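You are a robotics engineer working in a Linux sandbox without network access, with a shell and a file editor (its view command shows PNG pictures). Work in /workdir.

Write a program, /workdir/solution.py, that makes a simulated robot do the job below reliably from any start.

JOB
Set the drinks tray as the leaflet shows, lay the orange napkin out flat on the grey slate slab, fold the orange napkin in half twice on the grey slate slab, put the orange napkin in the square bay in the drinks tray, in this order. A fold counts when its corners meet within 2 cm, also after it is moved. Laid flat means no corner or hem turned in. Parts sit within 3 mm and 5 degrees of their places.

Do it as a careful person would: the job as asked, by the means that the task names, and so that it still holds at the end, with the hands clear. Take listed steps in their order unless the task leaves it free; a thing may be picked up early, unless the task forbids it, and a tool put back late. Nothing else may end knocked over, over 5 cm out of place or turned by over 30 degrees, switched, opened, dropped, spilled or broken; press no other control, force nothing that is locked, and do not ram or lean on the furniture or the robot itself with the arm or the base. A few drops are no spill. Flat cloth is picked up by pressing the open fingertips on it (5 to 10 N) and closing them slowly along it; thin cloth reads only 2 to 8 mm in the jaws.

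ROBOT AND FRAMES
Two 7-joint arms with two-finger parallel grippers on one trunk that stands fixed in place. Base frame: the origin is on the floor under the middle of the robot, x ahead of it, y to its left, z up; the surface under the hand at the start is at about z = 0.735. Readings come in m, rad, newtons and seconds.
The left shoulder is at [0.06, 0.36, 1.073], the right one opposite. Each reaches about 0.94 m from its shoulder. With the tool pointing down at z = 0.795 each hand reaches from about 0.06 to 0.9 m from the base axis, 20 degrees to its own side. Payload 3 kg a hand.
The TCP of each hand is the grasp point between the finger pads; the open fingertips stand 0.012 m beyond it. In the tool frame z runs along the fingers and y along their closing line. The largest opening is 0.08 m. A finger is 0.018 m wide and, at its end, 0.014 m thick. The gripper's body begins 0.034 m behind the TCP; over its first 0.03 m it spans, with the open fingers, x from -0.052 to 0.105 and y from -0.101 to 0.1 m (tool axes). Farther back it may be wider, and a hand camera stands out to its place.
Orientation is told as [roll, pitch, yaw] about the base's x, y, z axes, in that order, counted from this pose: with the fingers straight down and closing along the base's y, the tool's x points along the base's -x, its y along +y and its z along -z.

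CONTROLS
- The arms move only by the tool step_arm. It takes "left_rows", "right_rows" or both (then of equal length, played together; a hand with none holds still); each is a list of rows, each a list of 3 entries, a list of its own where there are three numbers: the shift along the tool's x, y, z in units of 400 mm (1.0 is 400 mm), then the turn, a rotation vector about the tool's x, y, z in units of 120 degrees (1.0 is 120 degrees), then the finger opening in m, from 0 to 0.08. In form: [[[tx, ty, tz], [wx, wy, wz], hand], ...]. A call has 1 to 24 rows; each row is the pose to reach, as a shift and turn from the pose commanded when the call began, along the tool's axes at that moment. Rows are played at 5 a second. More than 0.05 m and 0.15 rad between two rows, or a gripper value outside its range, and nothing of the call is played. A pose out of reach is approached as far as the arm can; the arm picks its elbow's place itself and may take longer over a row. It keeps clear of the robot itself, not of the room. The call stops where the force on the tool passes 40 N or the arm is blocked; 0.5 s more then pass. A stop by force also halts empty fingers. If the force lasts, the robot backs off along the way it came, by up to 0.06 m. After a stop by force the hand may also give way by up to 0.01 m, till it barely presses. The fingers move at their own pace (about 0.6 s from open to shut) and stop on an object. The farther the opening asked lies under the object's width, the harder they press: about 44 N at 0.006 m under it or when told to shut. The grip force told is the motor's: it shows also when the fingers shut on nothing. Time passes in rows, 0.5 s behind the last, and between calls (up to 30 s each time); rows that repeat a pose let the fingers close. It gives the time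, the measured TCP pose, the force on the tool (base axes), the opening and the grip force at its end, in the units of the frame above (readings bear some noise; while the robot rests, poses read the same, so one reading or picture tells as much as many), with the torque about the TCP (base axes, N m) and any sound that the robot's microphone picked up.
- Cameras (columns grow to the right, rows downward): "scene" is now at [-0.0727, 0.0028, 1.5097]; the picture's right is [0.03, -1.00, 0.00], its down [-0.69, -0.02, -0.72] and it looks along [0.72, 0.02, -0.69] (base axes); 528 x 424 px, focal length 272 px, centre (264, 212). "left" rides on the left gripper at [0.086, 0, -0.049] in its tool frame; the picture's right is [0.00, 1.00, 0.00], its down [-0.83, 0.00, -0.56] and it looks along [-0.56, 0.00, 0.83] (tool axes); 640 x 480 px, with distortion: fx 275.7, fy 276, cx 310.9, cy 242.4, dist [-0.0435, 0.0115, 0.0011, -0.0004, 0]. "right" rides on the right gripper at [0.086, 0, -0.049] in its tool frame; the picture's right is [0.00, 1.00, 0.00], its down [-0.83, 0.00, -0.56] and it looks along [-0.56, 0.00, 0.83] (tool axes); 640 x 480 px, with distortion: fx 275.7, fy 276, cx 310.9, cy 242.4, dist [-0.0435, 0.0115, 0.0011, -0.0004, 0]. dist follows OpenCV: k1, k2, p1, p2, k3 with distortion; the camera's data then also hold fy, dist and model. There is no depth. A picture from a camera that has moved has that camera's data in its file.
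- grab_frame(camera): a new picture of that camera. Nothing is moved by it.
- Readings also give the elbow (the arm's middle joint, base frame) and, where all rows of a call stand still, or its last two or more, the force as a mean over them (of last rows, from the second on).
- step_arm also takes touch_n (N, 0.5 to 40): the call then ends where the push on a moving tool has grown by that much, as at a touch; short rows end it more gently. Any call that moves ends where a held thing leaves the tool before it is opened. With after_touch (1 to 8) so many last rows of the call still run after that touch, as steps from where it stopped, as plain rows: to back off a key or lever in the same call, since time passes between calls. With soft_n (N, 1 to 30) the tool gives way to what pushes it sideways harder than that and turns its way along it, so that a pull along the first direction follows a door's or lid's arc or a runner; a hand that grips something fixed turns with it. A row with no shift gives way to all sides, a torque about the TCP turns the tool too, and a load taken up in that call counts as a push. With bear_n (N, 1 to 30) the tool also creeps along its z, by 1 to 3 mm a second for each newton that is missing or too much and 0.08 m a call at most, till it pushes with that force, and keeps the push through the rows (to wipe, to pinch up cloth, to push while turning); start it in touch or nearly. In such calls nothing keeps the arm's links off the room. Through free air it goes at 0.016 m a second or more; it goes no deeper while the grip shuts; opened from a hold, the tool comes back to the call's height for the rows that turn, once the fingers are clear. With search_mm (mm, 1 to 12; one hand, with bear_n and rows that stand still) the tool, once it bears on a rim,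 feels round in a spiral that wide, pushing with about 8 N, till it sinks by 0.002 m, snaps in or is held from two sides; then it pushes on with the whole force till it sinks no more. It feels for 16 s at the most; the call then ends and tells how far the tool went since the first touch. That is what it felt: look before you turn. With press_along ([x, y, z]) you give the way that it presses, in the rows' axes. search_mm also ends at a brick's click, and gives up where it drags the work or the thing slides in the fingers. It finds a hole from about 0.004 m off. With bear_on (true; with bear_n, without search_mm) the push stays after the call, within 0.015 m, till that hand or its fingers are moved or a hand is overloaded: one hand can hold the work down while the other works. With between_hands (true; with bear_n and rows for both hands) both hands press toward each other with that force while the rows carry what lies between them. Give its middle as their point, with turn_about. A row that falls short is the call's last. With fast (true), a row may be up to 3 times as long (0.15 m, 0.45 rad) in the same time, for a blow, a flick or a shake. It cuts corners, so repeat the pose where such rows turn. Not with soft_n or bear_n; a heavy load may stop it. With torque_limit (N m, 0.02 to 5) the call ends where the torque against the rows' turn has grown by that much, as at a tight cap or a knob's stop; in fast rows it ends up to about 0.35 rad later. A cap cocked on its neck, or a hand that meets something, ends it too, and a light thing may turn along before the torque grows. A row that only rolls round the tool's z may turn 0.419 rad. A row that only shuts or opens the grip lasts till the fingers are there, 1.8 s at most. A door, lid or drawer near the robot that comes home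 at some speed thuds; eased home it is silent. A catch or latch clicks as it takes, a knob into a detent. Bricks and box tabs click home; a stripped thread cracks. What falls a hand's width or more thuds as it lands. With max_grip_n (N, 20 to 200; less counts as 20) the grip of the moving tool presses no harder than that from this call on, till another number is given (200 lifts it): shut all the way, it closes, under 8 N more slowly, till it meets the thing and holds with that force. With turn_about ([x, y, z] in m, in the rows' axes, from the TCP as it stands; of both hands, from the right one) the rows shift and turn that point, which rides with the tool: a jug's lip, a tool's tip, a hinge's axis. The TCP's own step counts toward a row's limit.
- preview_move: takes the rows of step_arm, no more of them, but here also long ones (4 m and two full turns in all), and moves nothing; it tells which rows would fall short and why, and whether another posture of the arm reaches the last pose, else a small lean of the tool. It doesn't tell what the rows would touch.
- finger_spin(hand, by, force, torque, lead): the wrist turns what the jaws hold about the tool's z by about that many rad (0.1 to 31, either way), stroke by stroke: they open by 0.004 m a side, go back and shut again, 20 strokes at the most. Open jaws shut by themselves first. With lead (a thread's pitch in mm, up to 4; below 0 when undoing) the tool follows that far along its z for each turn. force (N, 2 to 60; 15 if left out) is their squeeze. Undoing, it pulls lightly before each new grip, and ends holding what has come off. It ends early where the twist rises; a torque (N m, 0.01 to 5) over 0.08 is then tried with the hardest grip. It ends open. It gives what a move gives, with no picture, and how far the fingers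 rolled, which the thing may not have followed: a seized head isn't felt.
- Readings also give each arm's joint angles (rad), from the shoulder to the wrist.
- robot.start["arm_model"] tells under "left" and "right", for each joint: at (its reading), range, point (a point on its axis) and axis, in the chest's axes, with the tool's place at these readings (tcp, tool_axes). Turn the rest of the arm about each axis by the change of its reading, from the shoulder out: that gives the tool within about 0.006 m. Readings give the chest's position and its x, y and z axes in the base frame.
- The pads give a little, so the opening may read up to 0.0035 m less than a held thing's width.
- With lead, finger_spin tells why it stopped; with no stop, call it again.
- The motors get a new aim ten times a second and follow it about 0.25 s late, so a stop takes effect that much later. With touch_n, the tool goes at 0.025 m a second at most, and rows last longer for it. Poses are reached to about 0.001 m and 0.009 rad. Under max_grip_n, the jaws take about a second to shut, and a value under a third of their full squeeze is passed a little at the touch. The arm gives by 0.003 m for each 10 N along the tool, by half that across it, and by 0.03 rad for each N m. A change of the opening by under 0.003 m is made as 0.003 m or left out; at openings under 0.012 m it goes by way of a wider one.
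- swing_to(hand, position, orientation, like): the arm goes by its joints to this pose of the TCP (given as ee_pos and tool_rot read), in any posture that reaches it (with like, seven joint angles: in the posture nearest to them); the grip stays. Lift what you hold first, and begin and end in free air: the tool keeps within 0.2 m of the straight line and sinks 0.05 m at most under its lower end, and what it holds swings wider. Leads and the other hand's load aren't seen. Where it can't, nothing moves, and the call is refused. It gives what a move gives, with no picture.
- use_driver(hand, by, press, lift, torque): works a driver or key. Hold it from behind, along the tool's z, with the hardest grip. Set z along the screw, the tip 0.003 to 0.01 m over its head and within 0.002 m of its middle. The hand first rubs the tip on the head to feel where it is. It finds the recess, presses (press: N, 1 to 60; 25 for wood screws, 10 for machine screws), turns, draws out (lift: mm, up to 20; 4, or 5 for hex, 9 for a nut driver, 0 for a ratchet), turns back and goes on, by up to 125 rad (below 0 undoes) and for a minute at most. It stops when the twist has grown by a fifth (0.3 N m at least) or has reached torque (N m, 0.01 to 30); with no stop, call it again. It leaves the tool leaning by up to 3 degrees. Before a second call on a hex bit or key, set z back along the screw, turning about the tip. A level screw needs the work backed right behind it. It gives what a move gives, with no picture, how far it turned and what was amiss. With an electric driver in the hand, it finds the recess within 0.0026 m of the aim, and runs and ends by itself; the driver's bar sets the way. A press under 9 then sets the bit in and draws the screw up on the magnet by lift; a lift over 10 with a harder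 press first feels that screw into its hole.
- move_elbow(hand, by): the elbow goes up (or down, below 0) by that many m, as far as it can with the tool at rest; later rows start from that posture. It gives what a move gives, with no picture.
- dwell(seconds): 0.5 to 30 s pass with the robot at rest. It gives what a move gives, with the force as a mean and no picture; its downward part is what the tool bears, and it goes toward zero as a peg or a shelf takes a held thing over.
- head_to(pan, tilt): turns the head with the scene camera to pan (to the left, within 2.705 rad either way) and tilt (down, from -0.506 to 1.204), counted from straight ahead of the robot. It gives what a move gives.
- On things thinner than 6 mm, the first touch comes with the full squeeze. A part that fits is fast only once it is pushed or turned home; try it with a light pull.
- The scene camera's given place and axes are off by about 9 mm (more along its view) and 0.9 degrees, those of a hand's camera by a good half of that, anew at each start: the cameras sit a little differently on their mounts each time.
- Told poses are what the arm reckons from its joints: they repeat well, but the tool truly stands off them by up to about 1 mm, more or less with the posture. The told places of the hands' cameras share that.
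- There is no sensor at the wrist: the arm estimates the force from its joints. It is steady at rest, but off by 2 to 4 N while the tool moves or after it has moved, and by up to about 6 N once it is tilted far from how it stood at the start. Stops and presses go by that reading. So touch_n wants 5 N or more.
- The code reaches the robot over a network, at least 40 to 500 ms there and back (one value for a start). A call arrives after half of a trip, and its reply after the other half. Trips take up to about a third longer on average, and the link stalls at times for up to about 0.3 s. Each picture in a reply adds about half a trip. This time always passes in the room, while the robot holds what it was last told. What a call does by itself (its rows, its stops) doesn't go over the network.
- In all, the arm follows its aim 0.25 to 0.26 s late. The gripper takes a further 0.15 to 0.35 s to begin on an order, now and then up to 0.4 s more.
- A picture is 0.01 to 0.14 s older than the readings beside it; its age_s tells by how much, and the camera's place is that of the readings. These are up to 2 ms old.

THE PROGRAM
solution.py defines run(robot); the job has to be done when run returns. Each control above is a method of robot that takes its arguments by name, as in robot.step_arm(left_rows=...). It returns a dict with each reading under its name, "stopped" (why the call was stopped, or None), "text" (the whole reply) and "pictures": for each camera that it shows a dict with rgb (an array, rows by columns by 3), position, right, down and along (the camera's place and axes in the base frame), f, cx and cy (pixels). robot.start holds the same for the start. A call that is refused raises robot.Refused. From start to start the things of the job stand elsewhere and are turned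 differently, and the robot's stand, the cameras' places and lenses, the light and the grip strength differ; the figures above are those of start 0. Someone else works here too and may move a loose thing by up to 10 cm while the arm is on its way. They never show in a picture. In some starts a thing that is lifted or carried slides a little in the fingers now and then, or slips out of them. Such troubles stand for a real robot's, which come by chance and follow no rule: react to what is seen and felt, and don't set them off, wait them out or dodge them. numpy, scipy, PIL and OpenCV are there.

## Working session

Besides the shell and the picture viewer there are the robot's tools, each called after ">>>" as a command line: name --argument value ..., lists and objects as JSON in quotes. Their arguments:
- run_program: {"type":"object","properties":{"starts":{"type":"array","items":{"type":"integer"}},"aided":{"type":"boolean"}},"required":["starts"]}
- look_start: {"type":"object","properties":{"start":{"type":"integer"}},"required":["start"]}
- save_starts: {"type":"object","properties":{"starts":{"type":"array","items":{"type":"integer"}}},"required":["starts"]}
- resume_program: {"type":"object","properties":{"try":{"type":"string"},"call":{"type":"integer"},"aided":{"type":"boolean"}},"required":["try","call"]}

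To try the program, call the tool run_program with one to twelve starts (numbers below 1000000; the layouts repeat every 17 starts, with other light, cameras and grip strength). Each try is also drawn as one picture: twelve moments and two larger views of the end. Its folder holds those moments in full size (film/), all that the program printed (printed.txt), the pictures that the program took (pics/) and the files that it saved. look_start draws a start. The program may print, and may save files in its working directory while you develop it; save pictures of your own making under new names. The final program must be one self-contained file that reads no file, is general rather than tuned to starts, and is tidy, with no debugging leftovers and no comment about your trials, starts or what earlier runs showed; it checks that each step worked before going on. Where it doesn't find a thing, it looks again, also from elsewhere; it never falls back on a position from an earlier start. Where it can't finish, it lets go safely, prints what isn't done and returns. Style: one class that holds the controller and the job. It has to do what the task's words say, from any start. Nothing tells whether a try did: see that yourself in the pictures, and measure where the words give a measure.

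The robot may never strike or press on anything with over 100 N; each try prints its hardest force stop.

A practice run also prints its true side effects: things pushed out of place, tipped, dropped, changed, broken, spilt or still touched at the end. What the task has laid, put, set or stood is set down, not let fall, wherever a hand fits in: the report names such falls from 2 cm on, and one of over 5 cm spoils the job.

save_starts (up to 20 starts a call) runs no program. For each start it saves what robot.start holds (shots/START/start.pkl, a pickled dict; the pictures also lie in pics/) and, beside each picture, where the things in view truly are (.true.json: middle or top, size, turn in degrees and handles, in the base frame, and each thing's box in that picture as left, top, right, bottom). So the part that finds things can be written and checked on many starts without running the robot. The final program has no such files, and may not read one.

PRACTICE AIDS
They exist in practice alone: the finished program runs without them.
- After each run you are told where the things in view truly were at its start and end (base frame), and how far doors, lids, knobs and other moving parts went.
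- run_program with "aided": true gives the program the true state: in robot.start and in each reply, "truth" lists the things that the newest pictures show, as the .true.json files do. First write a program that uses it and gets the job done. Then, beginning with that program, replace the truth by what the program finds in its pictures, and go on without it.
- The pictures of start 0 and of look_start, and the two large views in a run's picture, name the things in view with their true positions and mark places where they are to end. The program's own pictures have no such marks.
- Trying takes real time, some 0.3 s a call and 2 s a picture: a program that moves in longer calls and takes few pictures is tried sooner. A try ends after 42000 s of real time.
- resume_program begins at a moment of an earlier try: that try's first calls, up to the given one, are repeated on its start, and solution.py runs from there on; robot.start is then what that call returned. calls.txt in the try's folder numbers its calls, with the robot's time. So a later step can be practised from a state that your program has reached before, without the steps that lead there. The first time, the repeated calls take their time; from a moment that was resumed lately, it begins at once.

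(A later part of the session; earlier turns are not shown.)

```bash
cd /workdir && cat dev/p8_cloth.py
```

```text
    # ------------------------------------------------------ handling the napkin

    def reaching(self, hand, position, yaw):
        """The pose at this place that leans away from the shoulder no more than the reach calls for."""
        about = np.cross(unit(at(position - self.shoulder[hand], 0.0)), UP)
        axes = rotation(np.arange(0, 1.1, 0.01)[:, None] * about) @ attitude(yaw)
        return position, axes[np.argmax(np.minimum(self.spare_reach(hand, position, axes), 0.008))]

    def on_cloth(self, spot):
        return at(spot, ON_CLOTH + (TRAY_FLOOR - TABLE) * self.in_bay(spot))

    def footing(self, hand, spot, yaws, opening=0.044):
        """Tool axes that set both fingertips on this spot with room round the hand, or None."""
        yaws = [yaw for yaw in yaws if abs(wrap(yaw - self.easy_yaw(hand, at(spot, TABLE)))) < 2.7]
        if not yaws or spot[0] < self.edge + 0.005:
            return None
        axes = Rotation.from_euler("yz", list(itertools.product(LEANS, yaws))).as_matrix() @ FINGERS_DOWN
        positions = np.tile(self.on_cloth(spot), (len(axes), 1))
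        fits = np.minimum(self.spare_reach(hand, positions + 0.02 * UP, axes), self.clearance(hand, positions, axes, opening, self.obstacles())) > 0.007
        return axes[fits.argmax()] if fits.any() else None

    def either_way(self, hand, spot, yaw):
        easy = self.easy_yaw(hand, at(spot, TABLE))
        return sorted((yaw, yaw + np.pi), key=lambda angle: abs(wrap(angle - easy)))

    def check_arrival(self, hand, position):
        if length(self.pose(hand)[0] - position) > 0.012:
            raise Mishap(f"the {hand} hand did not get to its place")

    @staticmethod
    def check_room(hand, axes):
        if axes is None:
            raise Mishap(f"the {hand} hand has no room at the napkin")

    def hover(self, hand, spot, axes, opening=0.044, height=0.08):
        self.check_room(hand, axes)
        self.travel(hand, at(spot, TABLE + height), axes, opening)
        self.check_arrival(hand, at(spot, TABLE + height))

    def touch_down(self, hand, spot, axes):
        self.move(hand, self.on_cloth(spot) + 0.016 * UP, axes, step=0.012)
        self.move(hand, self.on_cloth(spot) - 0.0135 * UP, axes, step=0.005, touch_n=6)
        self.check_arrival(hand, self.on_cloth(spot))

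    def pinch(self, hand, spot, axes):
        """Press the open fingertips on the cloth and close them slowly along it."""
        self.check_room(hand, axes)
        self.touch_down(hand, spot, axes)
        for _ in range(3):
            openings = [min(self.width(hand), 0.08), *np.arange(min(self.width(hand), 0.08), 0.004, -0.005), 0.0, 0.0]
            if not self.fingers(hand, openings, bear_n=7, press_along=(-UP @ axes).tolist(), max_grip_n=20):
                break
        self.fingers(hand, [0.0])
        self.pinching.add(hand)
        self.check_pinches()

    def check_pinches(self):
        for hand in self.pinching:
            if self.width(hand) < 0.0008:
                raise Mishap(f"the napkin is not in the {hand} hand")

    def carry(self, routes, step=0.02):
        """Take the napkin through stops of (spot, height over the table, yaw), as many for each hand, easing in and out."""
        stops = {hand: np.array([(*self.pose(hand)[0], self.yaw_of(hand))] + [(*spot, TABLE + height, yaw) for spot, height, yaw in route])
                 for hand, route in routes.items()}
        run = np.append(0.0, np.cumsum(np.max([length(np.diff(stop, axis=0) * (1, 1, 1, 0.2)) for stop in stops.values()], axis=0)))
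        count = np.arange(1, int(run[-1] / step) + 5)
        speeds = np.minimum(np.minimum(count, count[::-1]), 4)
        rows = {hand: np.column_stack([np.interp(run[-1] * np.cumsum(speeds) / speeds.sum(), run, values) for values in stop.T])
                for hand, stop in stops.items()}
        self.together({hand: [self.reaching(hand, row[:3], row[3]) for row in rows[hand]] for hand in rows})
        self.check_pinches()
        for hand, stop in stops.items():
            self.check_arrival(hand, stop[-1, :3])

    def lay(self, ends, way, drop, run_up, step=0.02):
        """Bring the hanging napkin in on a gentle slope, so that its lower end trails, and lay it down up to the given stops."""
        routes = {hand: [(spot - (drop + run_up) * way, drop + 0.03, yaw), (spot - (drop - 0.025) * way, drop - 0.025, yaw), (spot, height, yaw)]
                  for hand, (spot, height, yaw) in ends.items()}
        self.carry({hand: route[:1] for hand, route in routes.items()})
        self.carry({hand: route[1:] for hand, route in routes.items()}, step)

    def yaw_of(self, hand):
        return self.lean_and_twist(hand, *self.pose(hand))[1]

    def release(self, hands):
        self.play({hand: [(self.pose(hand)[0] + lift * UP, self.pose(hand)[1], 0.04) for lift in (0, 0, 0, 0, 0.01, 0.025, 0.04, 0.06)]
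                   for hand in hands})
        self.pinching -= set(hands)

    def put_down(self):
        """Lower whatever the hands still have of the napkin over the slab, and let go of it."""
        for hand in [hand for hand in HANDS if hand not in self.pinching or self.width(hand) < 0.0008]:
            self.release([hand])
            if hand == "right" or self.pinching - {hand}:
                self.park(hand)
        if self.pinching:
            spots = {hand: np.maximum(self.pose(hand)[0][:2], (self.edge + 0.06, -np.inf)) for hand in self.pinching}
            height = max(TABLE + 0.04, *(self.pose(hand)[0][2] for hand in spots))
            if len(spots) == 1 and height > TABLE + 0.06 and all(spot[1] > self.slab[0, 1] - 0.05 or spot[0] < self.edge + 0.11 for spot in spots.values()):
                spots = {hand: self.stage if hand == "left" else self.right_place() for hand in spots}
            self.together({hand: [self.reaching(hand, at(spot, z), self.yaw_of(hand)) for z in (height, TABLE + 0.035)]
                           for hand, spot in spots.items()}, step=0.02)
            self.release(spots)

    def drag(self, start, end, yaw, turn=0.0, opening=0.07):
        """Press the left fingertips on the napkin, and slide and turn it."""
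        easy = self.easy_yaw("left", at(start, TABLE))
        yaw = easy - turn / 2 + wrap(yaw - easy + turn / 2, np.pi)
        shares = np.linspace(0, 1, 2 + int(abs(turn) / 0.8))
        spots = start + shares[:, None] * (end - start)
        for first in self.either_way("left", start, yaw) if abs(turn) < 0.8 else [yaw]:
            route = [self.footing("left", spot, [first + share * turn], opening) for spot, share in zip(spots, shares)]
            if all(axes is not None for axes in route):
                break
        else:
            raise Mishap("the left hand has no room to slide the napkin")
        self.hover("left", start, route[0], opening)
        self.touch_down("left", start, route[0])
        self.through("left", list(zip(at(spots, self.pose("left")[0][2]), route)), step=0.008, bear_n=4, press_along=(-UP @ route[0]).tolist())
        self.move("left", self.pose("left")[0] + 0.05 * UP, step=0.015)

    def view_from_above(self, spot):
        self.make_room_for("left")
        axes = attitude(0.0, 0.39)
        self.travel("left", *self.within_reach("left", at(spot, TABLE + 0.33) - axes @ EYE, axes), 0.08)
        return self.look("left")

    def survey_napkin(self):
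        for shift in ((-0.03, 0.0), (-0.06, -0.12), (-0.06, 0.1)):
            napkin = self.see_napkin(self.view_from_above(self.stage + shift))
            if napkin:
                return napkin
        raise Mishap("the napkin is not on the slab")

    def find_napkin(self):
        """The napkin on the slab, brought back there if it lies in the bay or before the tray."""
        with contextlib.suppress(Mishap):
            return self.survey_napkin()
        front = np.array([self.edge + 0.08, self.tray[1]])
        for middle in (self.on_tray(BAY_MIDDLE), front + (0, 0.1), front - (0, 0.12)):
            hand = "left" if middle[1] > -0.05 else "right"
            napkin = self.see_round(hand, middle)
            grips = [(spot, self.footing(hand, spot, YAWS[::6], 0.06))
                     for spot in (napkin.centre, *(napkin.centre + napkin.points) / 2)] if napkin else []
            for spot, axes in [grip for grip in grips if grip[1] is not None][:1]:
                self.hover(hand, spot, axes, 0.06)
                self.pinch(hand, spot, axes)
                self.carry({hand: [(stop, 0.38, self.yaw_of(hand)) for stop in (spot, (front[0], spot[1]), self.right_place())]})
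                self.put_down()
                return self.survey_napkin()
        raise Unfinished("the napkin is nowhere within reach")

    def see_round(self, hand, middle):
        """What there is of the napkin round a place in the bay or beside the slab."""
        self.make_room_for(hand)
        axes = attitude(0.0, 0.2)
        self.travel(hand, *self.within_reach(hand, at(middle - (0.06, 0.0), TABLE + 0.26) - axes @ EYE, axes), 0.08)
        area = np.maximum(middle - 0.15, (self.edge + 0.004, -np.inf)), middle + 0.15
        return self.see_napkin(self.look(hand), self.on_cloth(middle)[2] - 0.008, area)

    def corner_below(self, hand, point, reach):
        """The napkin's corner at this point, as the hand hovering over it sees it now."""
        napkin = self.see_napkin(self.look(hand))
        corner = napkin and self.corner_near(napkin, point, reach)
        if not corner:
            raise Mishap("the napkin no longer lies where it was seen")
        return corner

    # ----------------------------------------------------- spreading the napkin

    def right_place(self):
        """Where the right hand holds the napkin's near right corner."""
        return np.array([self.slab[0, 0] + 0.08, self.stage[1] - 0.125])

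    def corner_grip(self, hand, point, side):
        """Where and how to take a corner so that a hem, at best that towards the other hand, stands uncreased between the pads."""
        top = -SIDE[hand] * across(side)
        for (along, inward), turn in itertools.product(((top, side), (side, top)), (0.0, 0.3, -0.3)):
            spot = point + 0.013 * along + 0.003 * inward
            axes = self.footing(hand, spot, [bearing(along) + turn])
            if axes is not None:
                break
        return spot, axes

    def pinch_corner(self, hand, point, side, reach=0.03):
        self.hover(hand, *self.corner_grip(hand, point, side))
        spot, axes = self.corner_grip(hand, self.corner_below(hand, point, reach).point, side)
        self.pinch(hand, spot, axes)

    def hem_grips(self, napkin):
        """Grips some way along the edges that leave the corners, the best first."""
        grips = []
        for corner, k in itertools.product(napkin.corners, (0, 1)):
            run = np.clip(corner.runs[k] - 0.025, 0.025, 0.065)
            index = corner.index + (1 - 2 * k) * int(run / 0.002)
            before, point, after = napkin.outline.take([index - 6, index, index + 6], axis=0, mode="wrap")
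            inward = across(unit(after - before))
            spot = point + 0.017 * inward
            axes = self.footing("left", spot, self.either_way("left", spot, bearing(after - before)))
            merit = (min(corner.runs[k], 0.13) + min(corner.runs[1 - k], 0.05)) * (1 + self.is_whole(napkin.outline, corner))
            if axes is not None:
                grips.append((merit, spot, axes))
        return [grip[1:] for grip in sorted(grips, key=lambda grip: -grip[0])]

    def trail(self):
        """Let the napkin hang from the left hand and lay it down so that its lowest corner lies before the right hand."""
        goal = bend = self.right_place() - (0.035, 0.03)
        for _ in range(3):
            end = bend + (0.05, 0.27)
            self.make_room_for("left")
            self.carry({"left": [((self.pose("left")[0][:2] + self.stage) / 2, 0.3, self.yaw_of("left")), (bend + (0.02, 0.1), 0.39, 0.0),
                                 (bend - (0, 0.25), 0.37, 0.0)]}, 0.035)
            self.carry({"left": [(bend, 0.24, 0.0), (end, 0.05, -0.4)]})
            self.travel("right", at(goal - (0, 0.03), TABLE + 0.19), attitude(ABREAST["right"]), 0.08)
            napkin = self.see_napkin(self.look("right"))
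            tip = max(napkin.corners if napkin else [], key=lambda corner: length(corner.point - end), default=None)
            if not tip or length(tip.point - end) < 0.22:
                break
            if self.corner_grip("right", tip.point, tip.ways[0])[1] is not None:
                return tip
            bend = goal + np.clip(bend - tip.point, -0.03, (0.03, 0.0))
        raise Mishap("no corner of the napkin came within the right hand's reach")

    def hang(self, spot, angle, most, yaws):
        """Lift the napkin with both hands, the right one over the spot, and part them till it is taut."""
        spots = {hand: self.pose(hand)[0][:2] for hand in HANDS}
        span = min(length(spots["left"] - spots["right"]), most)
        ends = {"left": spot + span * heading(angle), "right": spot}
        self.carry({hand: [(spots[hand], 0.14, self.yaw_of(hand)), (ends[hand], 0.29, yaws[hand])] for hand in HANDS})
        self.move("left", at(spot + (most + 0.002) * heading(angle), TABLE + 0.29), step=0.004, touch_n=6)
        self.check_pinches()
        return length(self.pose("left")[0] - self.pose("right")[0]) - 0.004

    def open_out(self, napkin, attempt):
        """Get two neighbouring corners of the napkin into the hands, however it lies."""
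        grips = self.hem_grips(napkin) or [(napkin.centre, self.footing("left", napkin.centre, YAWS[::6]))]
        spot, axes = grips[attempt % len(grips)]
        self.hover("left", spot, axes)
        self.pinch("left", spot, axes)
        tip = self.trail()
        self.pinch_corner("right", tip.point, tip.ways[0])
        place, yaws = self.right_place(), {"left": self.yaw_of("left"), "right": ABREAST["right"]}
        span = self.hang(place + (-0.07, 0.04), 1.0, 0.34, yaws)
        slant = min(np.clip(np.arccos(min(NAPKIN / (span + 0.035), 1.0)), 0.4, 0.75) + 0.2,
                    np.arcsin(min((self.slab[1, 1] - 0.065 - place[1]) / span, 1.0)))
        self.lay({"left": (place + span * heading(slant), 0.03, yaws["left"]), "right": (place, 0.035, yaws["right"])},
                 heading(slant + 0.15 - np.pi / 2), 0.19, 0.06)
        self.release(["left"])
        axes = attitude(ABREAST["left"], 0.39)
        self.travel("left", at(self.stage + (-0.07, 0.12), TABLE + 0.3) - axes @ EYE, axes, 0.08)
        napkin = self.see_napkin(self.look("left"))
        corners = [corner for corner in napkin.corners if length(corner.point - place) > 0.14] if napkin else []
        if not corners:
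            raise Mishap("no second corner of the napkin came to light")
        corner = max(corners, key=lambda corner: corner.point @ heading(slant + 1.75))
        apart = place - corner.point
        self.carry({"right": [(corner.point + max(length(apart), 0.23) * unit(apart), 0.03, bearing(-apart))]})
        self.pinch_corner("left", corner.point, corner.ways[1], 0.05)

    def take_near_corners(self, napkin):
        along = unit(napkin.sides[3])
        self.hover("left", napkin.points[3] - 0.1 * along, attitude(ABREAST["left"]), height=0.16)
        self.pinch_corner("right", napkin.points[0], across(along))
        self.pinch_corner("left", napkin.points[3], across(along), 0.04)

    def lay_out(self):
        """Hang the napkin from two corners and lay it down with those over the table's edge, where they fall open."""
        span = self.hang(self.stage - (0.06, 0.117), np.pi / 2, NAPKIN - 0.022, ABREAST)
        lanes = {hand: self.stage[1] + SIDE[hand] * span / 2 for hand in HANDS}
        near, shoulder = self.edge - 0.05, self.shoulder["right"]
        far = shoulder[0] + np.sqrt(0.925 ** 2 - (lanes["right"] - shoulder[1]) ** 2)
        near = min(near, far - 0.3)
        self.lay({hand: (np.array([near, lanes[hand]]), 0.012, ABREAST[hand]) for hand in HANDS}, HEMS[3], 0.255, min(far - near - 0.255, 0.1))
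        self.release(HANDS)

    def draw_hem(self, napkin, k, goal):
        """Slide the napkin by one hem till that lies square with its middle at the goal."""
        side = unit(napkin.sides[k])
        starts = np.linspace(napkin.points[k] + napkin.sides[k] / 2 + 0.035 * across(side), napkin.centre, 8)
        start = max(starts, key=lambda point: min(0.012, *(self.depth_in(napkin, point + off * side) for off in (-0.04, 0.04))))
        turn = np.clip(wrap(bearing(across(HEMS[k])) - bearing(side)), -0.5, 0.5)
        self.drag(start, goal - 0.035 * HEMS[k] + start - starts[0], bearing(across(side)), turn)

    def lies_flat(self, napkin):
        on_slab = np.all((napkin.points > self.slab[0]) & (napkin.points < self.slab[1]))
        return on_slab and napkin.whole.all() and napkin.share > 0.985 and length(napkin.sides).min() > NAPKIN - 0.012

    def spread_napkin(self):
        """Open the napkin, lay it down and draw it smooth, as often as it takes to see it lie flat."""
        goals = self.stage - (0.015, 0) + NAPKIN / 2 * HEMS
        drawn = smoothed = laid = failed = 0
        for _ in range(self.ROUNDS):
            try:
                napkin = self.find_napkin()
                if self.lies_flat(napkin):
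                    return napkin
                near_hem = napkin.whole[[0, 3]].all() and abs(length(napkin.sides[3]) - NAPKIN + 0.005) < 0.02
                if napkin.outline[:, 0].min() < self.slab[0, 0] + 0.005 and napkin.share > 0.35 and not drawn:
                    drawn += 1
                    self.draw_hem(napkin, 1, goals[1])
                elif napkin.whole.all() and napkin.share > 0.7 + 0.07 * smoothed and smoothed < 4:
                    smoothed += 1
                    k = np.sum((goals - napkin.points - napkin.sides / 2) * HEMS, axis=1).argmax()
                    self.draw_hem(napkin, k, goals[k] + 0.008 * HEMS[k])
                elif (near_hem or napkin.share > 0.92) and laid < 2:
                    laid += 1
                    if self.corner_grip("right", napkin.points[0] + (0.01, 0), across(unit(napkin.sides[3])))[1] is None:
                        self.draw_hem(napkin, 3, goals[3] + 0.02 * HEMS[3])
                        continue
                    drawn = smoothed = 0
                    self.take_near_corners(napkin)
                    self.lay_out()
                else:
                    drawn = smoothed = laid = 0
                    self.open_out(napkin, failed // 2)
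                    self.lay_out()
                failed = 0
            except Mishap as mishap:
                self.note(mishap)
                failed += 1
                self.put_down()
        raise Unfinished("the napkin does not lie flat")
```

```bash
cd /workdir && cat dev/p9_fold.py
```

```text
    # ------------------------------------------- folding and stowing the napkin

    @staticmethod
    def tip_pose(hand, spot, height, tilt, apart=0.0, turn=0.0):
        """The pose with the fingertips here, the jaws closing fore and aft, and the fingers tilted to point ahead."""
        axes = rotation(turn * UP) @ rotation([0.0, -tilt, 0.0]) @ attitude(ABREAST[hand], -apart)
        return at(spot, TABLE + height) - FINGER[0][0] * axes[:, 2], axes

    def folding_pose(self, hand, spot, height, turn):
        """As upright and as near to this height as the reach and the table allow."""
        for tilt in np.arange(0.0, 0.8, 0.02):
            position, axes = self.tip_pose(hand, spot, height + 0.015 * tilt, tilt, APART[hand], turn)
            position[2] = max(position[2], TABLE + 0.005 - np.min(HAND_CORNERS @ axes[2]))
            if self.spare_reach(hand, position, axes) > 0.003:
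                break
        return self.within_reach(hand, position, axes)

    def slide_out(self, napkin, lane):
        """Draw the near hem out over the table's edge; gives its two corners."""
        self.draw_hem(napkin, 3, np.array([self.edge - OVERHANG, lane]))
        depths, napkin = length(napkin.sides[[0, 2]]), self.survey_napkin()
        ends = napkin.outline[np.abs(napkin.outline[:, 0] - self.edge - 0.012) < 0.004, 1]
        hems = napkin.points[[1, 2], 0] - depths
        self.note((hems, self.edge))
        if len(ends) < 4 or np.abs(hems - self.edge + OVERHANG).max() > 0.012:
            raise Mishap("the napkin's hem does not lie along the table's edge")
        hems = (hems + self.edge - OVERHANG) / 2
        return {"right": np.array([hems[0], ends.min()]), "left": np.array([hems[1], ends.max()])}

    def scoop(self, lanes, apart):
        """Raise a finger of each hand under the overhanging hem and close the other one on it, which takes all layers."""
        def pose(hand, back, height, opening=0.08, aside=0.0):
            spot = self.edge - back + opening / 2 * np.cos(SCOOP_TILT), lanes[hand] + SIDE[hand] * aside
            return self.tip_pose(hand, spot, height + opening / 2 * np.sin(SCOOP_TILT), SCOOP_TILT, apart[hand])

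        for hand in lanes:
            self.travel(hand, *pose(hand, 0.04, 0.06, aside=0.05), 0.08)
        for stops, step in ((((0.04, 0.04), (0.04, -0.024)), 0.02), (((0.002, -0.024), (0.002, -0.024), (0.002, 0.003)), 0.006)):
            self.together({hand: [pose(hand, *stop) for stop in stops] for hand in lanes}, step)
            for hand in lanes:
                self.check_arrival(hand, pose(hand, *stops[-1])[0])
        self.play({hand: [(*pose(hand, 0.002, 0.004, w), max(w - 0.004, 0.0)) for w in np.linspace(0.08, 0.0, 21)] for hand in lanes}, max_grip_n=20)
        self.play({hand: [(*pose(hand, 0.002, 0.004, 0.0), 0.0)] for hand in lanes})
        self.pinching |= set(lanes)
        self.rel('shut')
        self.check_pinches()

    def fold(self, napkin):
        """Take the near corners over to the far ones."""
        corners = self.slide_out(napkin, self.stage[1] + (length(napkin.sides[3]) - NAPKIN) / 2)
        lanes = {hand: corners[hand][1] - SIDE[hand] * INSET for hand in HANDS}
        spare = {hand: self.edge - corners[hand][0] + 0.005 for hand in HANDS}
        self.scoop(lanes, APART)

        def go(spots, stops, step, turn=0.0):
            routes = {hand: [self.folding_pose(hand, spot + ahead * heading(turn), height, turn) for ahead, height in stops]
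                      for hand, spot in spots.items()}
            self.together(routes, step)
            self.check_pinches()
            for hand in self.pinching:
                self.check_arrival(hand, routes[hand][-1][0])

        far, shift = self.slab[0, 0] + 0.006 + NAPKIN / 2, self.stage[1] - NAPKIN / 2 - corners["right"][1]
        spots = {hand: np.array([far - NAPKIN + spare[hand], lanes[hand] + shift]) for hand in HANDS}
        go(spots, ((0.055, 0.025), (0.0, 0.025), (0.04, 0.075), (0.113, 0.105)), 0.012)
        goals = {hand: self.corner_below(hand, np.array([far, corners[hand][1] + shift]), 0.05).meeting for hand in HANDS}
        self.rel('apex', [])
        line = unit(goals["left"] - goals["right"])
        spots = {hand: goals[hand] - SIDE[hand] * (INSET - 0.004) * line + spare[hand] * across(line) for hand in HANDS}
        go(spots, ((0.0, 0.009),), 0.008, bearing(-across(line)))
        self.rel('down')
        self.play({hand: [(*self.pose(hand), 0.02)] * 3 for hand in HANDS})
        self.pinching.clear()
        go(spots, ((0.02, 0.01), (0.04, 0.011), (0.03, 0.06)), 0.008, bearing(-across(line)))
        return self.check_folded(self.survey_napkin(), NAPKIN / 2 * round(2 * length(napkin.sides[3]) / NAPKIN))

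    def check_folded(self, napkin, width):
        """A layer that sticks out or is turned in shows in the outline's size or shape."""
        excess = length(napkin.sides) - [NAPKIN / 2, width] * 2
        frame = napkin.points.astype(np.float32)
        bulge = max(abs(cv2.pointPolygonTest(frame, point.tolist(), True)) for point in napkin.outline)
        self.note((excess, bulge))
        if excess.max() > 0.017 or excess.min() < -0.02 or bulge > 0.016:
            raise Mishap("the napkin's corners do not meet")
        return napkin

    def turn_napkin(self, napkin, turn, goal):
        """Press on the folded napkin's middle, turn it, and slide it to lie square at the goal."""
        place = np.array([goal[0], self.stage[1]])
        for _ in range(4):
            middle, askew = napkin.points.mean(axis=0), bearing(across(napkin.sides[3] - napkin.sides[1]) + napkin.sides[0] - napkin.sides[2])
            if not turn and abs(askew) < 0.15 and length(middle - goal) < 0.02:
                return napkin
            self.drag(middle, place, askew + np.pi / 2 * (length(napkin.sides[0]) > 0.2), turn - askew, 0.08)
            napkin, place, turn = self.survey_napkin(), goal, 0.0
        raise Mishap("the napkin does not follow the fingers")

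    def stow(self, napkin):
        """Take the folded napkin by its four hems, near the corners, and lay it in the bay."""
        bay = self.on_tray(BAY_MIDDLE)
        hand, turn = "left" if bay[1] > self.tray[1] else "right", wrap(self.tray[2] + np.pi / 2, np.pi)
        corners = self.slide_out(napkin, napkin.centre[1])
        lane = corners["right"][1] + 0.045
        self.make_room_for(hand)
        self.scoop({hand: lane}, {hand: 0.0})
        middle = bay + (lane - (corners["left"][1] + corners["right"][1]) / 2) * across(heading(turn))

        def over_bay(ahead, height, tilt=SCOOP_TILT):
            return self.within_reach(hand, *self.tip_pose(hand, middle + ahead * heading(turn), height, tilt, 0.0, turn))

        for route, step in (([self.tip_pose(hand, (self.edge + 0.06, lane), 0.14, SCOOP_TILT)], 0.012),
                            ([self.tip_pose(hand, (self.edge + 0.07, middle[1]), 0.15, SCOOP_TILT), over_bay(0.05, 0.155), over_bay(0.075, 0.14)], 0.02),
                            ([over_bay(0.04, 0.112), over_bay(-0.005, 0.075), over_bay(-0.046, 0.027, 0.5)], 0.01)):
            self.through(hand, route, step=step)
            self.rel('stow', ['scene', hand])
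            self.check_pinches()
            self.check_arrival(hand, route[-1][0])
        self.fingers(hand, [0.02] * 3)
        self.pinching.clear()
        self.through(hand, [over_bay(-0.086, 0.067, 0.5)], step=0.008)
        napkin = self.see_round(hand, bay)
        if not napkin or not self.in_bay(self.check_folded(napkin, NAPKIN / 2).outline, -0.004).all():
            raise Mishap("the napkin does not lie within the bay")

    # ------------------------------------------------------------------ the job

    def serve_napkin(self):
        """Spread, fold and stow the napkin, beginning anew if a step spoils it."""
        self.find_slab(self.view_from_above(np.array([0.69, self.tray[1] + 0.37])))
        for _ in range(5):
            try:
                self.steps_done = 1
                napkin = self.spread_napkin()
                self.steps_done = 2
                napkin = self.turn_napkin(self.fold(napkin), np.pi / 2, np.array([self.slab[0, 0] + 0.15, self.stage[1] - NAPKIN / 4]))
                napkin = self.turn_napkin(self.fold(napkin), np.pi, np.array([self.slab[0, 0] + 0.09, self.stage[1]]))
                self.steps_done = 3
                self.stow(napkin)
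                return
            except Mishap as mishap:
                self.note(mishap)
                self.put_down()
        raise Unfinished("the napkin does not stay folded")

    def free_hands(self):
        """Lower what the hands hold till it touches, let go of it and bring them clear."""
        if self.pinching:
            self.put_down()
        for hand in HANDS:
            if self.held[hand]:
                part = self.carried(hand)
                for spot in self.halfway_spots(part, 0.04)[:1]:
                    self.bring(hand, self.pose(hand)[0] + spot - part.foot + 0.04 * UP, self.pose(hand)[1])
                self.move(hand, at(self.pose(hand)[0], TABLE), step=0.005, touch_n=6)
                self.let_go(hand, self.carried(hand))
        for hand in sorted(HANDS, key=lambda hand: -self.pose(hand)[0][0]):
            self.park(hand)

    def run(self):
        try:
            self.set_tray()
            self.serve_napkin()
        except (Unfinished, self.robot.Refused) as trouble:
            print(f"Not done: {', '.join(STEPS[self.steps_done:])} ({trouble})")
        finally:
            with contextlib.suppress(self.robot.Refused):
                self.free_hands()
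```

```bash
cd /workdir && cat dev/p0_head.py dev/p1_motion.py
```

```text
"""Set the drinks tray, then spread the napkin on the slab, fold it twice and put it in the tray's bay."""

import contextlib
import itertools
from types import SimpleNamespace

import cv2
import numpy as np
from scipy import ndimage
from scipy.optimize import least_squares
from scipy.spatial.transform import Rotation

STEPS = ("set the drinks tray", "lay the napkin out flat", "fold the napkin twice", "put the napkin in the bay")
HANDS = ("left", "right")
SIDE = {"left": 1.0, "right": -1.0}
OTHER = {"left": "right", "right": "left"}
UP = np.array([0.0, 0.0, 1.0])
FINGERS_DOWN = np.diag([-1.0, 1.0, -1.0])
TABLE = 0.735

# Sections of a finger: z, half width, inner and outer face counted from the pad.
FINGER = ((0.012, 0.009, 0.0, 0.014), (-0.008, 0.009, 0.0, 0.016), (-0.009, 0.009, 0.005, 0.016),
          (-0.022, 0.011, 0.011, 0.026), (-0.04, 0.011, 0.009, 0.027))
# The hand as boxes (low and high corner) and drums (radius, from z, to z) in the tool frame.
HAND_BOXES = np.array([[(-19, -104, -122), (19, 104, -34)], [(-26, -65, -110), (26, 65, -58)], [(-32, 0, -157), (32, 90, -115)],
                       [(-53, -17, -82), (-26, 17, -43)], [(72, -24, -88), (116, 24, -44)], [(26, -10, -100), (80, 10, -68)]]) / 1000
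HAND_CORNERS = np.array([corner for box in HAND_BOXES for corner in itertools.product(*box.T)])
HAND_DRUMS = ((0.033, -0.11, -0.08), (0.044, -0.29, -0.107))
WRIST_BACK, WRIST_ASIDE, ARM_LENGTH = 0.207, 0.088, 0.719
REST_POSTURE = np.array([-0.6, -0.5, 0.05, 2.7, 0.0, 1.0, -0.8])
EYE, GAZE = np.array([0.086, 0.0, -0.049]), np.array([-0.56, 0.0, 0.83])

# The tray in its own frame: u runs from the bay to the glasses, v to the left of that.
TRAY_HALF = np.array([0.195, 0.102])
TRAY_TOP, TRAY_FLOOR = TABLE + 0.022, TABLE + 0.009
BAY_MIDDLE, BAY_HALF = np.array([-0.095, 0.0]), np.array([0.092, 0.094])
SEATS = {"decanter": [(0.036, 0.046)], "pot": [(0.036, -0.05)],
         "glass": [(u, v) for u in (0.106, 0.162) for v in (0.064, 0.0, -0.064)]}
SEAT_RADIUS = {"decanter": 0.0288, "pot": 0.0288, "glass": 0.0176}
LEAFLET_WIDTH = 0.42

# The parts are round: (radius, height) from the foot up.
PROFILES = {kind: np.array(profile) / 1000 for kind, profile in {
    "decanter": [(26.5, 0), (28, 2.7), (28, 75), (12.9, 100), (12.2, 121), (14.3, 122.6), (14.9, 128)],
    "stopper": [(6.1, 0), (7.5, 3.2), (7.8, 15), (10, 15.2), (14.8, 18.2), (14.7, 30.7), (8.7, 37.3)],
    "pot": [(24.7, 0), (27.9, 3.2), (27.9, 46.6), (27.1, 48.2)],
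    "lid": [(20.5, 0), (22.5, 5.8), (27.6, 6.1), (28.2, 10.6), (7.7, 15.6), (9, 27.5), (5.7, 31.2)],
    "glass": [(16.8, 0), (18.8, 54.2)],
    "ring": [(19, 0), (19, 16)]}.items()}
# Shapes whose outlines show within those of the parts.
INSIDES = {kind: np.array(profile) / 1000 for kind, profile in {
    "decanter": [(24.2, 6.5), (25.3, 73.5), (18.7, 84)],
    "pot": [(23.3, 48.2), (23.3, 48.4)],
    "lid": [(7.7, 15.6), (9, 27.5), (5.7, 31.2)],
    "glass": [(15.5, 11.4), (17, 53.8)]}.items()}
# What to look for round each part's axis: colour, height, inner and outer radius, weight.
MARKS = {
    "pot": [("yellow", 0.047, 0.0235, 0.028, 0.7), ("dark", 0.047, 0, 0.02, 0.5), ("dark", 0.047, 0.024, 0.028, -0.5), ("yellow", 0.047, 0.034, 0.04, -0.5)],
    "lid": [("yellow", 0.01, 0.012, 0.026, 0.8), ("green", 0.027, 0, 0.006, 0.4), ("green", 0.027, 0.012, 0.017, -0.8), ("yellow", 0.01, 0.033, 0.04, -0.8)],
    "glass": [("green", 0.008, 0, 0.014, 0.6), ("green", 0.045, 0, 0.016, 0.6), ("green", 0.025, 0.025, 0.032, -1.0)],
    "decanter": [("wine", 0.012, 0, 0.023, 0.6), ("wine", 0.07, 0, 0.023, 0.6), ("wine", 0.04, 0.038, 0.05, -1.2)],
    "stopper": [("amber", 0.026, 0, 0.013, 1.2), ("amber", 0.026, 0.019, 0.027, -1.2)],
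    "ring": [("walnut", 0.012, 0.008, 0.018, 1.2), ("walnut", 0.012, 0.024, 0.032, -1.5)]}
# What shows of each part however it lies: a colour, and the height and radius of a ball full of it.
BLOBS = {"pot": ("yellow", 0.022, 0.022), "lid": ("yellow", 0.008, 0.018), "glass": ("green", 0.027, 0.015),
         "decanter": ("wine", 0.043, 0.024), "stopper": ("amber", 0.024, 0.011)}
# The ways a fallen part may point: tilt from upright and step between headings, in degrees.
TUMBLES = ((0, 360), (22, 40), (45, 24), (68, 15), (90, 6), (112, 20), (137, 24), (179, 360))
# Freedoms of a fit are rows of a shift of the part's foot and a change of its axis.
SLIDING, FLOATING = np.eye(6)[:2], np.eye(6)[:3]
COUNTS = {"pot": 1, "lid": 1, "glass": 6, "decanter": 1, "stopper": 1, "ring": 1}
# How high over its foot the fingertips take each part, and how wide it is there.
GRIPS = {"decanter": (0.098, 0.027), "stopper": (0.0185, 0.029), "pot": (0.033, 0.056), "lid": (0.0175, 0.017), "glass": (0.035, 0.037)}
# The part that each closure sits in, and how deep.
CLOSES = {"stopper": ("decanter", 0.015), "lid": ("pot", 0.006)}
# Where each hand looks from in a survey: x, y counted from the tray, z, yaw, pitch.
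TOURS = {"left": ((0.66, 0.16, 0.98, 0.0, 0.15), (0.68, -0.01, 0.95, 0.0, 0.15), (0.74, 0.16, 0.98, -1.57, 0.1),
                  (0.73, 0.06, 0.94, -3.14, 0.45), (0.6, 0.1, 0.94, -3.14, 0.45)),
         "right": ((0.66, -0.02, 0.98, 0.0, 0.15), (0.64, -0.28, 0.98, 0.0, 0.15), (0.74, -0.18, 0.98, 1.57, 0.1),
                   (0.73, -0.04, 0.94, 3.14, 0.45), (0.59, -0.27, 0.95, 3.14, 0.45), (0.79, -0.3, 0.96, 3.14, 0.5))}
# Close looks at the empty tray, which pin down how each camera sits on its hand.
CLOSE_LOOKS = {"left": ((0.72, 0.08, 0.835, -1.4, 0.0), (0.75, 0.04, 0.835, -0.3, -0.15)),
               "right": ((0.74, -0.06, 0.835, 1.4, 0.0), (0.75, -0.02, 0.835, 0.3, -0.15))}
PITCHES, YAWS = np.radians(np.arange(-140, 141, 2.5)), np.radians(np.arange(-180, 180, 7.5))

NAPKIN = 0.26
# The strip of table top in front of the slab.
TABLE_MARGIN = 0.031
# The height of the TCP with the fingertips on flat cloth, and the leans tried for that.
ON_CLOTH, LEANS = TABLE + 0.0135, sorted(np.arange(-0.6, 0.61, 0.03), key=abs)
# The yaws at which the hands work side by side, with their cameras on the outside.
ABREAST = {"left": -np.pi / 2, "right": np.pi / 2}
# The outward directions of the right, far, left and near hem.
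HEMS = np.array([(0.0, -1.0), (1.0, 0.0), (0.0, 1.0), (-1.0, 0.0)])
# How far a hem is slid out over the table's edge, and the tilt at which a finger gets under it there.
OVERHANG, SCOOP_TILT = 0.014, 0.65
# How far the hands lean apart when they fold, and how far from its corners they take the hem.
APART, INSET = {"left": 0.0, "right": 0.35}, 0.013


class Unfinished(Exception):
    """A step of the job could not be done."""


class Mishap(Exception):
    """A move with the napkin went otherwise than planned."""


def attitude(yaw=0.0, pitch=0.0, roll=0.0):
    """Tool axes (as columns) for angles counted from the fingers-down pose."""
    return Rotation.from_euler("xyz", [roll, pitch, yaw]).as_matrix() @ FINGERS_DOWN


def turn_between(a, b):
    return Rotation.from_matrix(a.T @ b).as_rotvec()


def turned(axes, rotvec):
    return axes @ rotation(rotvec)


def swing(a, b):
    """The shortest rotation vector that takes direction a to direction b."""
    normal = np.cross(a, b)
    return unit(normal) * np.arctan2(length(normal), np.sum(a * b, axis=-1))[..., None]


def rotation(rotvec):
    return Rotation.from_rotvec(rotvec).as_matrix()


def length(v):
    return np.linalg.norm(v, axis=-1)


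def unit(v):
    v = np.asarray(v, float)
    return v / np.maximum(length(v), 1e-12)[..., None]


def heading(angle):
    return np.stack([np.cos(angle), np.sin(angle)], axis=-1)


def bearing(v):
    return np.arctan2(v[..., 1], v[..., 0])


def across(v):
    return np.stack([-v[..., 1], v[..., 0]], axis=-1)


def wrap(angle, period=2 * np.pi):
    return (angle + period / 2) % period - period / 2


def ramp(value, low, high):
    return np.clip((value - low) / (high - low), 0.0, 1.0)


def at(xy, z):
    """Points of the plan view lifted to height z."""
    xy = np.asarray(xy, float)[..., :2]
    return np.concatenate([xy, np.broadcast_to(z, xy.shape[:-1])[..., None]], axis=-1)


class DrinksTrayJob:
    def __init__(self, robot):
        self.robot = robot
        self.state = dict(robot.start)
        self.opening = {hand: 0.08 for hand in HANDS}
        chest = np.array(self.state["chest position"])
        self.shoulder = {hand: chest + self.state["arm_model"][hand]["point"][0] for hand in HANDS}
        self.mount = {camera: np.zeros(6) for camera in (*HANDS, "scene")}
        self.white = {camera: np.array([210.0, 203.0, 183.0]) for camera in self.mount}
        self.tray = self.slab = self.stage = None
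        self.steps_done = 0
        self.parts = []
        self.held = {hand: None for hand in HANDS}
        self.pinching = set()
        self.leaflet = self.heap = np.zeros((0, 3))

    # ------------------------------------------------------------------ motion

    def pose(self, hand):
        roll, pitch, yaw = self.state[hand + "_tool_rot"]
        return np.array(self.state[hand + "_ee_pos"]), attitude(yaw, pitch, roll)

    def width(self, hand):
        return self.state[hand + "_width"]

    def play(self, paths, **options):
        """Run equally long lists of (position, axes, opening), one a hand; gives the reason of a stop."""
        while any(paths.values()):
            lead = max(self.rows_needed(self.pose(hand), path[0], 0.048, 0.145) for hand, path in paths.items())
            paths = {hand: self.line(self.pose(hand), path[0], lead, path[0][2]) + path[1:] for hand, path in paths.items()}
            rows = {}
            for hand, path in paths.items():
                origin, axes = self.pose(hand)
                self.opening[hand] = path[:24][-1][2]
                rows[hand + "_rows"] = [[((p - origin) @ axes / 0.4).tolist(), (turn_between(axes, r) / np.radians(120)).tolist(), float(w)]
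                                        for p, r, w in path[:24]]
            self.state.update(self.robot.step_arm(**rows, **options))
            if self.state["stopped"]:
                return self.state["stopped"]
            paths = {hand: path[24:] for hand, path in paths.items()}
        return None

    @staticmethod
    def rows_needed(start, end, step, turn=0.13):
        return max(1, int(np.ceil(max(length(end[0] - start[0]) / step, length(turn_between(start[1], end[1])) / turn))))

    @staticmethod
    def line(start, end, count, opening):
        rotvec = turn_between(start[1], end[1])
        return [(start[0] + (end[0] - start[0]) * s, turned(start[1], rotvec * s), opening)
                for s in np.arange(1, count + 1) / count]

    def through(self, hand, poses, opening=None, step=0.04, **options):
        """Move one hand along straight lines through the poses."""
        opening = self.opening[hand] if opening is None else opening
        path, last = [], self.pose(hand)
        for pose in poses:
            path += self.line(last, pose, self.rows_needed(last, pose, step), opening)
            last = pose
        return self.play({hand: path}, **options)

    def move(self, hand, position=None, axes=None, opening=None, step=0.04, **options):
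        position = self.pose(hand)[0] if position is None else np.asarray(position, float)
        axes = self.pose(hand)[1] if axes is None else axes
        return self.through(hand, [(position, axes)], opening, step, **options)

    def together(self, routes, step=0.04, **options):
        """Move both hands in time with each other through as many poses each."""
        paths, last = {hand: [] for hand in routes}, {hand: self.pose(hand) for hand in routes}
        for poses in zip(*routes.values()):
            count = max(self.rows_needed(last[hand], pose, step) for hand, pose in zip(routes, poses))
            for hand, pose in zip(routes, poses):
                paths[hand] += self.line(last[hand], pose, count, self.opening[hand])
                last[hand] = pose
        return self.play(paths, **options)

    def fingers(self, hand, openings, **options):
        return self.play({hand: [(*self.pose(hand), w) for w in openings]}, **options)
```

```bash
cd /workdir && cat dev/p2_camera.py dev/p3_trayvision.py
```

```text
    # ----------------------------------------------------------------- cameras

    def look(self, camera):
        return self.view_of(camera, self.robot.grab_frame(camera=camera)["pictures"][camera])

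    def view_of(self, camera, picture):
        rgb = cv2.GaussianBlur(np.asarray(picture["rgb"], np.float32), (0, 0), 0.6)
        view = SimpleNamespace(
            camera=camera, rgb=rgb, origin=np.array(picture["position"], float),
            axes=Rotation.from_matrix(np.column_stack([picture[k] for k in ("right", "down", "along")])).as_matrix(),
            focal=np.array([picture["f"], picture.get("fy", picture["f"])]),
            centre=np.array([picture["cx"], picture["cy"]]), dist=np.array(picture.get("dist", np.zeros(5)), float),
            free=np.ones(rgb.shape[:2], np.uint8))
        if camera in HANDS:
            view.tool, view.gap = self.pose(camera), self.width(camera)
            self.mask_fingers(view)
        return view

    def mask_fingers(self, view):
        """Mark the pixels that the camera's own hand covers."""
        position, axes = view.tool
        view.free[:] = 1
        for side in (-1, 1):
            for low, high in zip(FINGER[:-1], FINGER[1:]):
                corners = np.array([(x * half, side * (view.gap / 2 + y), z) for z, half, inner, outer in (low, high)
                                    for x in (-1, 1) for y in (inner, outer)])
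                self.paint(view, view.free, position + corners @ axes.T, 0)
        palm = np.array([(x, y, -0.037) for x in (-0.02, 0.02) for y in np.linspace(-0.04, 0.04, 5)])
        view.free[max(0, int(self.project(view, position + palm @ axes.T)[:, 1].min())):] = 0
        margin = 4 if self.mount[view.camera].any() else 22
        view.free = cv2.erode(view.free, cv2.getStructuringElement(cv2.MORPH_ELLIPSE, (2 * margin + 1,) * 2))

    def paint(self, view, canvas, points, value):
        cv2.fillConvexPoly(canvas, cv2.convexHull(np.round(self.project(view, points)).astype(np.int32)), value)

    def frame(self, view):
        """The camera's place and axes with the error of its mount taken out."""
        mount = self.mount[view.camera]
        return view.origin + view.axes @ mount[:3], turned(view.axes, mount[3:])

    def project(self, view, points):
        origin, axes = self.frame(view)
        local = (points - origin) @ axes
        depth = np.maximum(local[..., 2], 0.005)
        x, y = local[..., 0] / depth, local[..., 1] / depth
        k1, k2, p1, p2, k3 = view.dist[:5]
        r2 = np.minimum(x * x + y * y, 3.0)
        gain = 1 + r2 * (k1 + r2 * (k2 + r2 * k3)) + np.clip(2 * (p1 * y + p2 * x), -0.02, 0.02)
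        return np.stack([x * gain + p2 * r2, y * gain + p1 * r2], axis=-1) * view.focal + view.centre

    @staticmethod
    def sample(image, pixels):
        flat = np.asarray(pixels, np.float32).reshape(-1, 2)
        padded = np.resize(flat, (-(-max(len(flat), 1) // 512), 512, 2))
        values = cv2.remap(image, padded, None, cv2.INTER_LINEAR, borderMode=cv2.BORDER_REPLICATE)
        return values.reshape(-1, *image.shape[2:])[:len(flat)].reshape(pixels.shape[:-1] + image.shape[2:])

    def in_sight(self, view, pixels, free=None):
        size = np.array(view.rgb.shape[1::-1])
        return np.all((pixels > 2) & (pixels < size - 3), axis=-1) & (self.sample(view.free if free is None else free, pixels) > 0)

    @staticmethod
    def grid(low, high, pitch):
        return np.stack(np.meshgrid(*(np.arange(a, b, pitch) for a, b in zip(low, high)), indexing="ij"), axis=-1)

    def plan_view(self, view, points):
        """The colours at these points of the room, and which of them the view shows."""
        pixels = self.project(view, points)
        return self.sample(view.rgb, pixels), self.in_sight(view, pixels)

    def tones(self, view, rgb=None):
        """Redness, yellowness and lightness, each as a logarithm and counted from the bay's lining."""
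        tone = np.log(((view.rgb if rgb is None else rgb) + 14.0) / (self.white[view.camera] + 14.0).astype(np.float32))
        return tone[..., 0] - tone[..., 1], tone[..., 1] - tone[..., 2], np.maximum(tone[..., 0], tone[..., 1])

    def edge_strength(self, view, pixels, normals, offsets, rising=False):
        """How sharply the colour changes along each normal; where rising is set, only getting brighter counts."""
        probes = pixels[:, None] + offsets[:, None] * normals[:, None]
        profile = sum(self.sample(view.rgb, probes + k * across(normals)[:, None]) for k in (-1, 0, 1)) / 3
        slope = 2 * ndimage.gaussian_filter1d(profile, 1.1, axis=1, order=1, mode="nearest")
        return np.where(np.reshape(rising, (-1, 1)), np.maximum(slope.sum(-1), 0) / 3 ** 0.5, length(slope))

    def find_edges(self, view, pixels, normals, reach, rising=False, free=None):
        """Where the picture's edges cross these normals, and how clear they are (0 to 1)."""
        offsets = np.arange(-reach - 2, reach + 2.01, 0.5)
        strength = self.edge_strength(view, pixels, normals, offsets, rising)[:, 3:-3]
        middle, offsets = strength[:, 1:-1], offsets[4:-4]
        peaks = (middle >= strength[:, :-2]) & (middle > strength[:, 2:])
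        best = np.argmax(peaks * middle * np.exp(-0.5 * (offsets / reach) ** 2), axis=1)
        rows = np.arange(len(best))
        before, peak, after = (strength[rows, best + k] for k in range(3))
        shift = offsets[best] + np.clip(0.25 * (after - before) / np.maximum(2 * peak - before - after, 1e-6), -0.5, 0.5)
        seen = np.all([self.in_sight(view, pixels + k * (reach + 1) * normals, free) for k in (-1, 0, 1)], axis=0)
        return pixels + shift[:, None] * normals, seen * peaks[rows, best] * ramp(peak, 3.0, 17.0)

    # ---------------------------------------------------------- seeing the tray

    def on_tray(self, uv, tray=None):
        """Points of the tray's own frame in the plan of the room."""
        tray = self.tray if tray is None else tray
        uv = np.asarray(uv, float)
        return tray[:2] + uv[..., :1] * heading(tray[2]) + uv[..., 1:2] * across(heading(tray[2]))

    def in_tray(self, xy):
        offset = np.asarray(xy)[..., :2] - self.tray[:2]
        return np.stack([offset @ heading(self.tray[2]), offset @ across(heading(self.tray[2]))], axis=-1)

    def spot_tray(self, views):
        """The rough pose of the tray from its pale bay in dark wood."""
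        pitch = 0.004
        places = self.grid((0.36, -0.75), (1.16, 0.6), pitch)
        total, count = np.zeros(places.shape[:2]), np.zeros(places.shape[:2])
        for view in views:
            colours, seen = self.plan_view(view, at(places, TRAY_TOP - 0.005))
            if seen.any():
                level = np.log(colours + 25.0) @ [-1.0, 2.0, 0.0]
                total += seen * (level - np.median(level[seen]))
                count += seen
        picture = (total / np.maximum(count, 1)).astype(np.float32)
        window = self.grid((-0.24, -0.24), (0.242, 0.242), pitch)
        best = (-1.0, None)
        for angle in np.radians(np.arange(-180, 180, 2.0)):
            uv = np.stack([window @ heading(angle), window @ across(heading(angle))], axis=-1)
            bay = np.all(np.abs(uv - BAY_MIDDLE) < BAY_HALF, axis=-1)
            body = np.all(np.abs(uv) < TRAY_HALF, axis=-1)
            around = np.all(np.abs(uv) < TRAY_HALF + 0.016, axis=-1).astype(np.float32)
            pattern = np.where(bay, 1.0, np.where(body, 0.0, 0.6))
            pattern = (around * (pattern - np.average(pattern, weights=around))).astype(np.float32)
            mean, square = (cv2.matchTemplate(picture ** k, around, cv2.TM_CCORR) for k in (1, 2))
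            spread = np.sqrt(np.maximum(square - mean ** 2 / around.sum(), 0) + 0.01 * around.sum())
            match = cv2.matchTemplate(picture, pattern, cv2.TM_CCORR) / spread / np.linalg.norm(pattern)
            i, j = np.unravel_index(match.argmax(), match.shape)
            if match[i, j] > best[0]:
                best = (float(match[i, j]), np.array([*(places[i, j] - window[0, 0]), angle]))
        return best[1]

    def tray_edges(self, view, bay_only):
        """Points (u, v, z) on the tray's edges that this view shows, their bright sides and their kinds."""
        eye = self.in_tray(self.frame(view)[0])
        points, bright, rising = [], [], []
        for axis, sign in itertools.product((0, 1), (-1, 1)):
            out, along = sign * np.eye(2)[axis], np.eye(2)[1 - axis]
            for middle, half, is_bay in ((BAY_MIDDLE, BAY_HALF, True), (np.zeros(2), TRAY_HALF, False)):
                inside = (eye - middle) @ out < half[axis]
                if is_bay or (inside and not bay_only):
                    steps = np.arange(0.016 - half[1 - axis], half[1 - axis] - 0.015, 0.005)
                    points.append(at(middle + out * half[axis] + steps[:, None] * along, TRAY_FLOOR if is_bay and inside else TRAY_TOP))
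                    bright.append(np.tile(-out if is_bay else out, (len(steps), 1)))
                    rising.append(np.full(len(steps), is_bay))
        for kind, seats in ({} if bay_only else SEATS).items():
            ring = heading(np.arange(0, 2 * np.pi, 0.004 / SEAT_RADIUS[kind]))
            for seat in seats:
                points.append(at(seat + SEAT_RADIUS[kind] * ring, TRAY_TOP))
                bright.append(ring)
                rising.append(np.full(len(ring), True))
        return np.concatenate(points), np.concatenate(bright), np.concatenate(rising)

    def match_tray(self, view, reach, free=None):
        points, bright, rising = self.tray_edges(view, reach > 8)
        pixels, beside, ahead = (self.project(view, at(self.on_tray(points[:, :2] + 0.001 * shift), points[:, 2]))
                                 for shift in (0 * bright, across(bright), bright))
        normals = across(unit(beside - pixels))
        normals *= np.sign(np.sum(normals * (ahead - pixels), axis=1))[:, None]
        found, weights = self.find_edges(view, pixels, normals, reach, rising, free)
        shown = self.in_sight(view, pixels, free)
        return SimpleNamespace(view=view, points=points[shown], found=found[shown], normals=normals[shown], weights=weights[shown])

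    def tray_misfit(self, match, tray):
        pixels = self.project(match.view, at(self.on_tray(match.points, tray), match.points[:, 2]))
        return np.sum((pixels - match.found) * match.normals, axis=1)

    def fit_tray(self, views, reaches=(5, 3, 2), calibrate=None):
        """Fit the tray's pose to its edges, and with it the mount of the camera to calibrate.

        Gives for each view the share of its edge points that agree."""
        masks = [self.unhidden(view) for view in views]
        for reach in reaches:
            matches = [self.match_tray(view, reach, free) for view, free in zip(views, masks)]

            def misfit(values):
                terms = [(values[:3] - self.tray) / [0.01, 0.01, 0.05]]
                if calibrate:
                    self.mount[calibrate] = values[3:].copy()
                    terms.append(values[3:] / np.repeat([0.003, 0.006], 3))
                return np.concatenate(terms + [m.weights * self.tray_misfit(m, values[:3]) for m in matches])

            start = np.concatenate([self.tray, self.mount[calibrate] if calibrate else []])
            values = least_squares(misfit, start, loss="soft_l1" if reach > 8 else "cauchy", f_scale=reach / 5, x_scale=0.001, max_nfev=25).x
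            misfit(values)
            self.tray = values[:3]
        return [np.sum((np.abs(self.tray_misfit(m, self.tray)) < 1.2) & (m.weights > 0.05)) / max(len(m.points), 40) for m in matches]

    def balance_colours(self, views):
        lining = at(self.on_tray(self.grid(BAY_MIDDLE - 0.05, BAY_MIDDLE + 0.05, 0.004)), TRAY_FLOOR)
        shades = [np.median(colours[seen], axis=0) for colours, seen in (self.plan_view(v, lining) for v in views) if seen.sum() > 50]
        self.white[views[0].camera] = np.median([shade for shade in shades if shade.max() < 245] or shades, axis=0)
```

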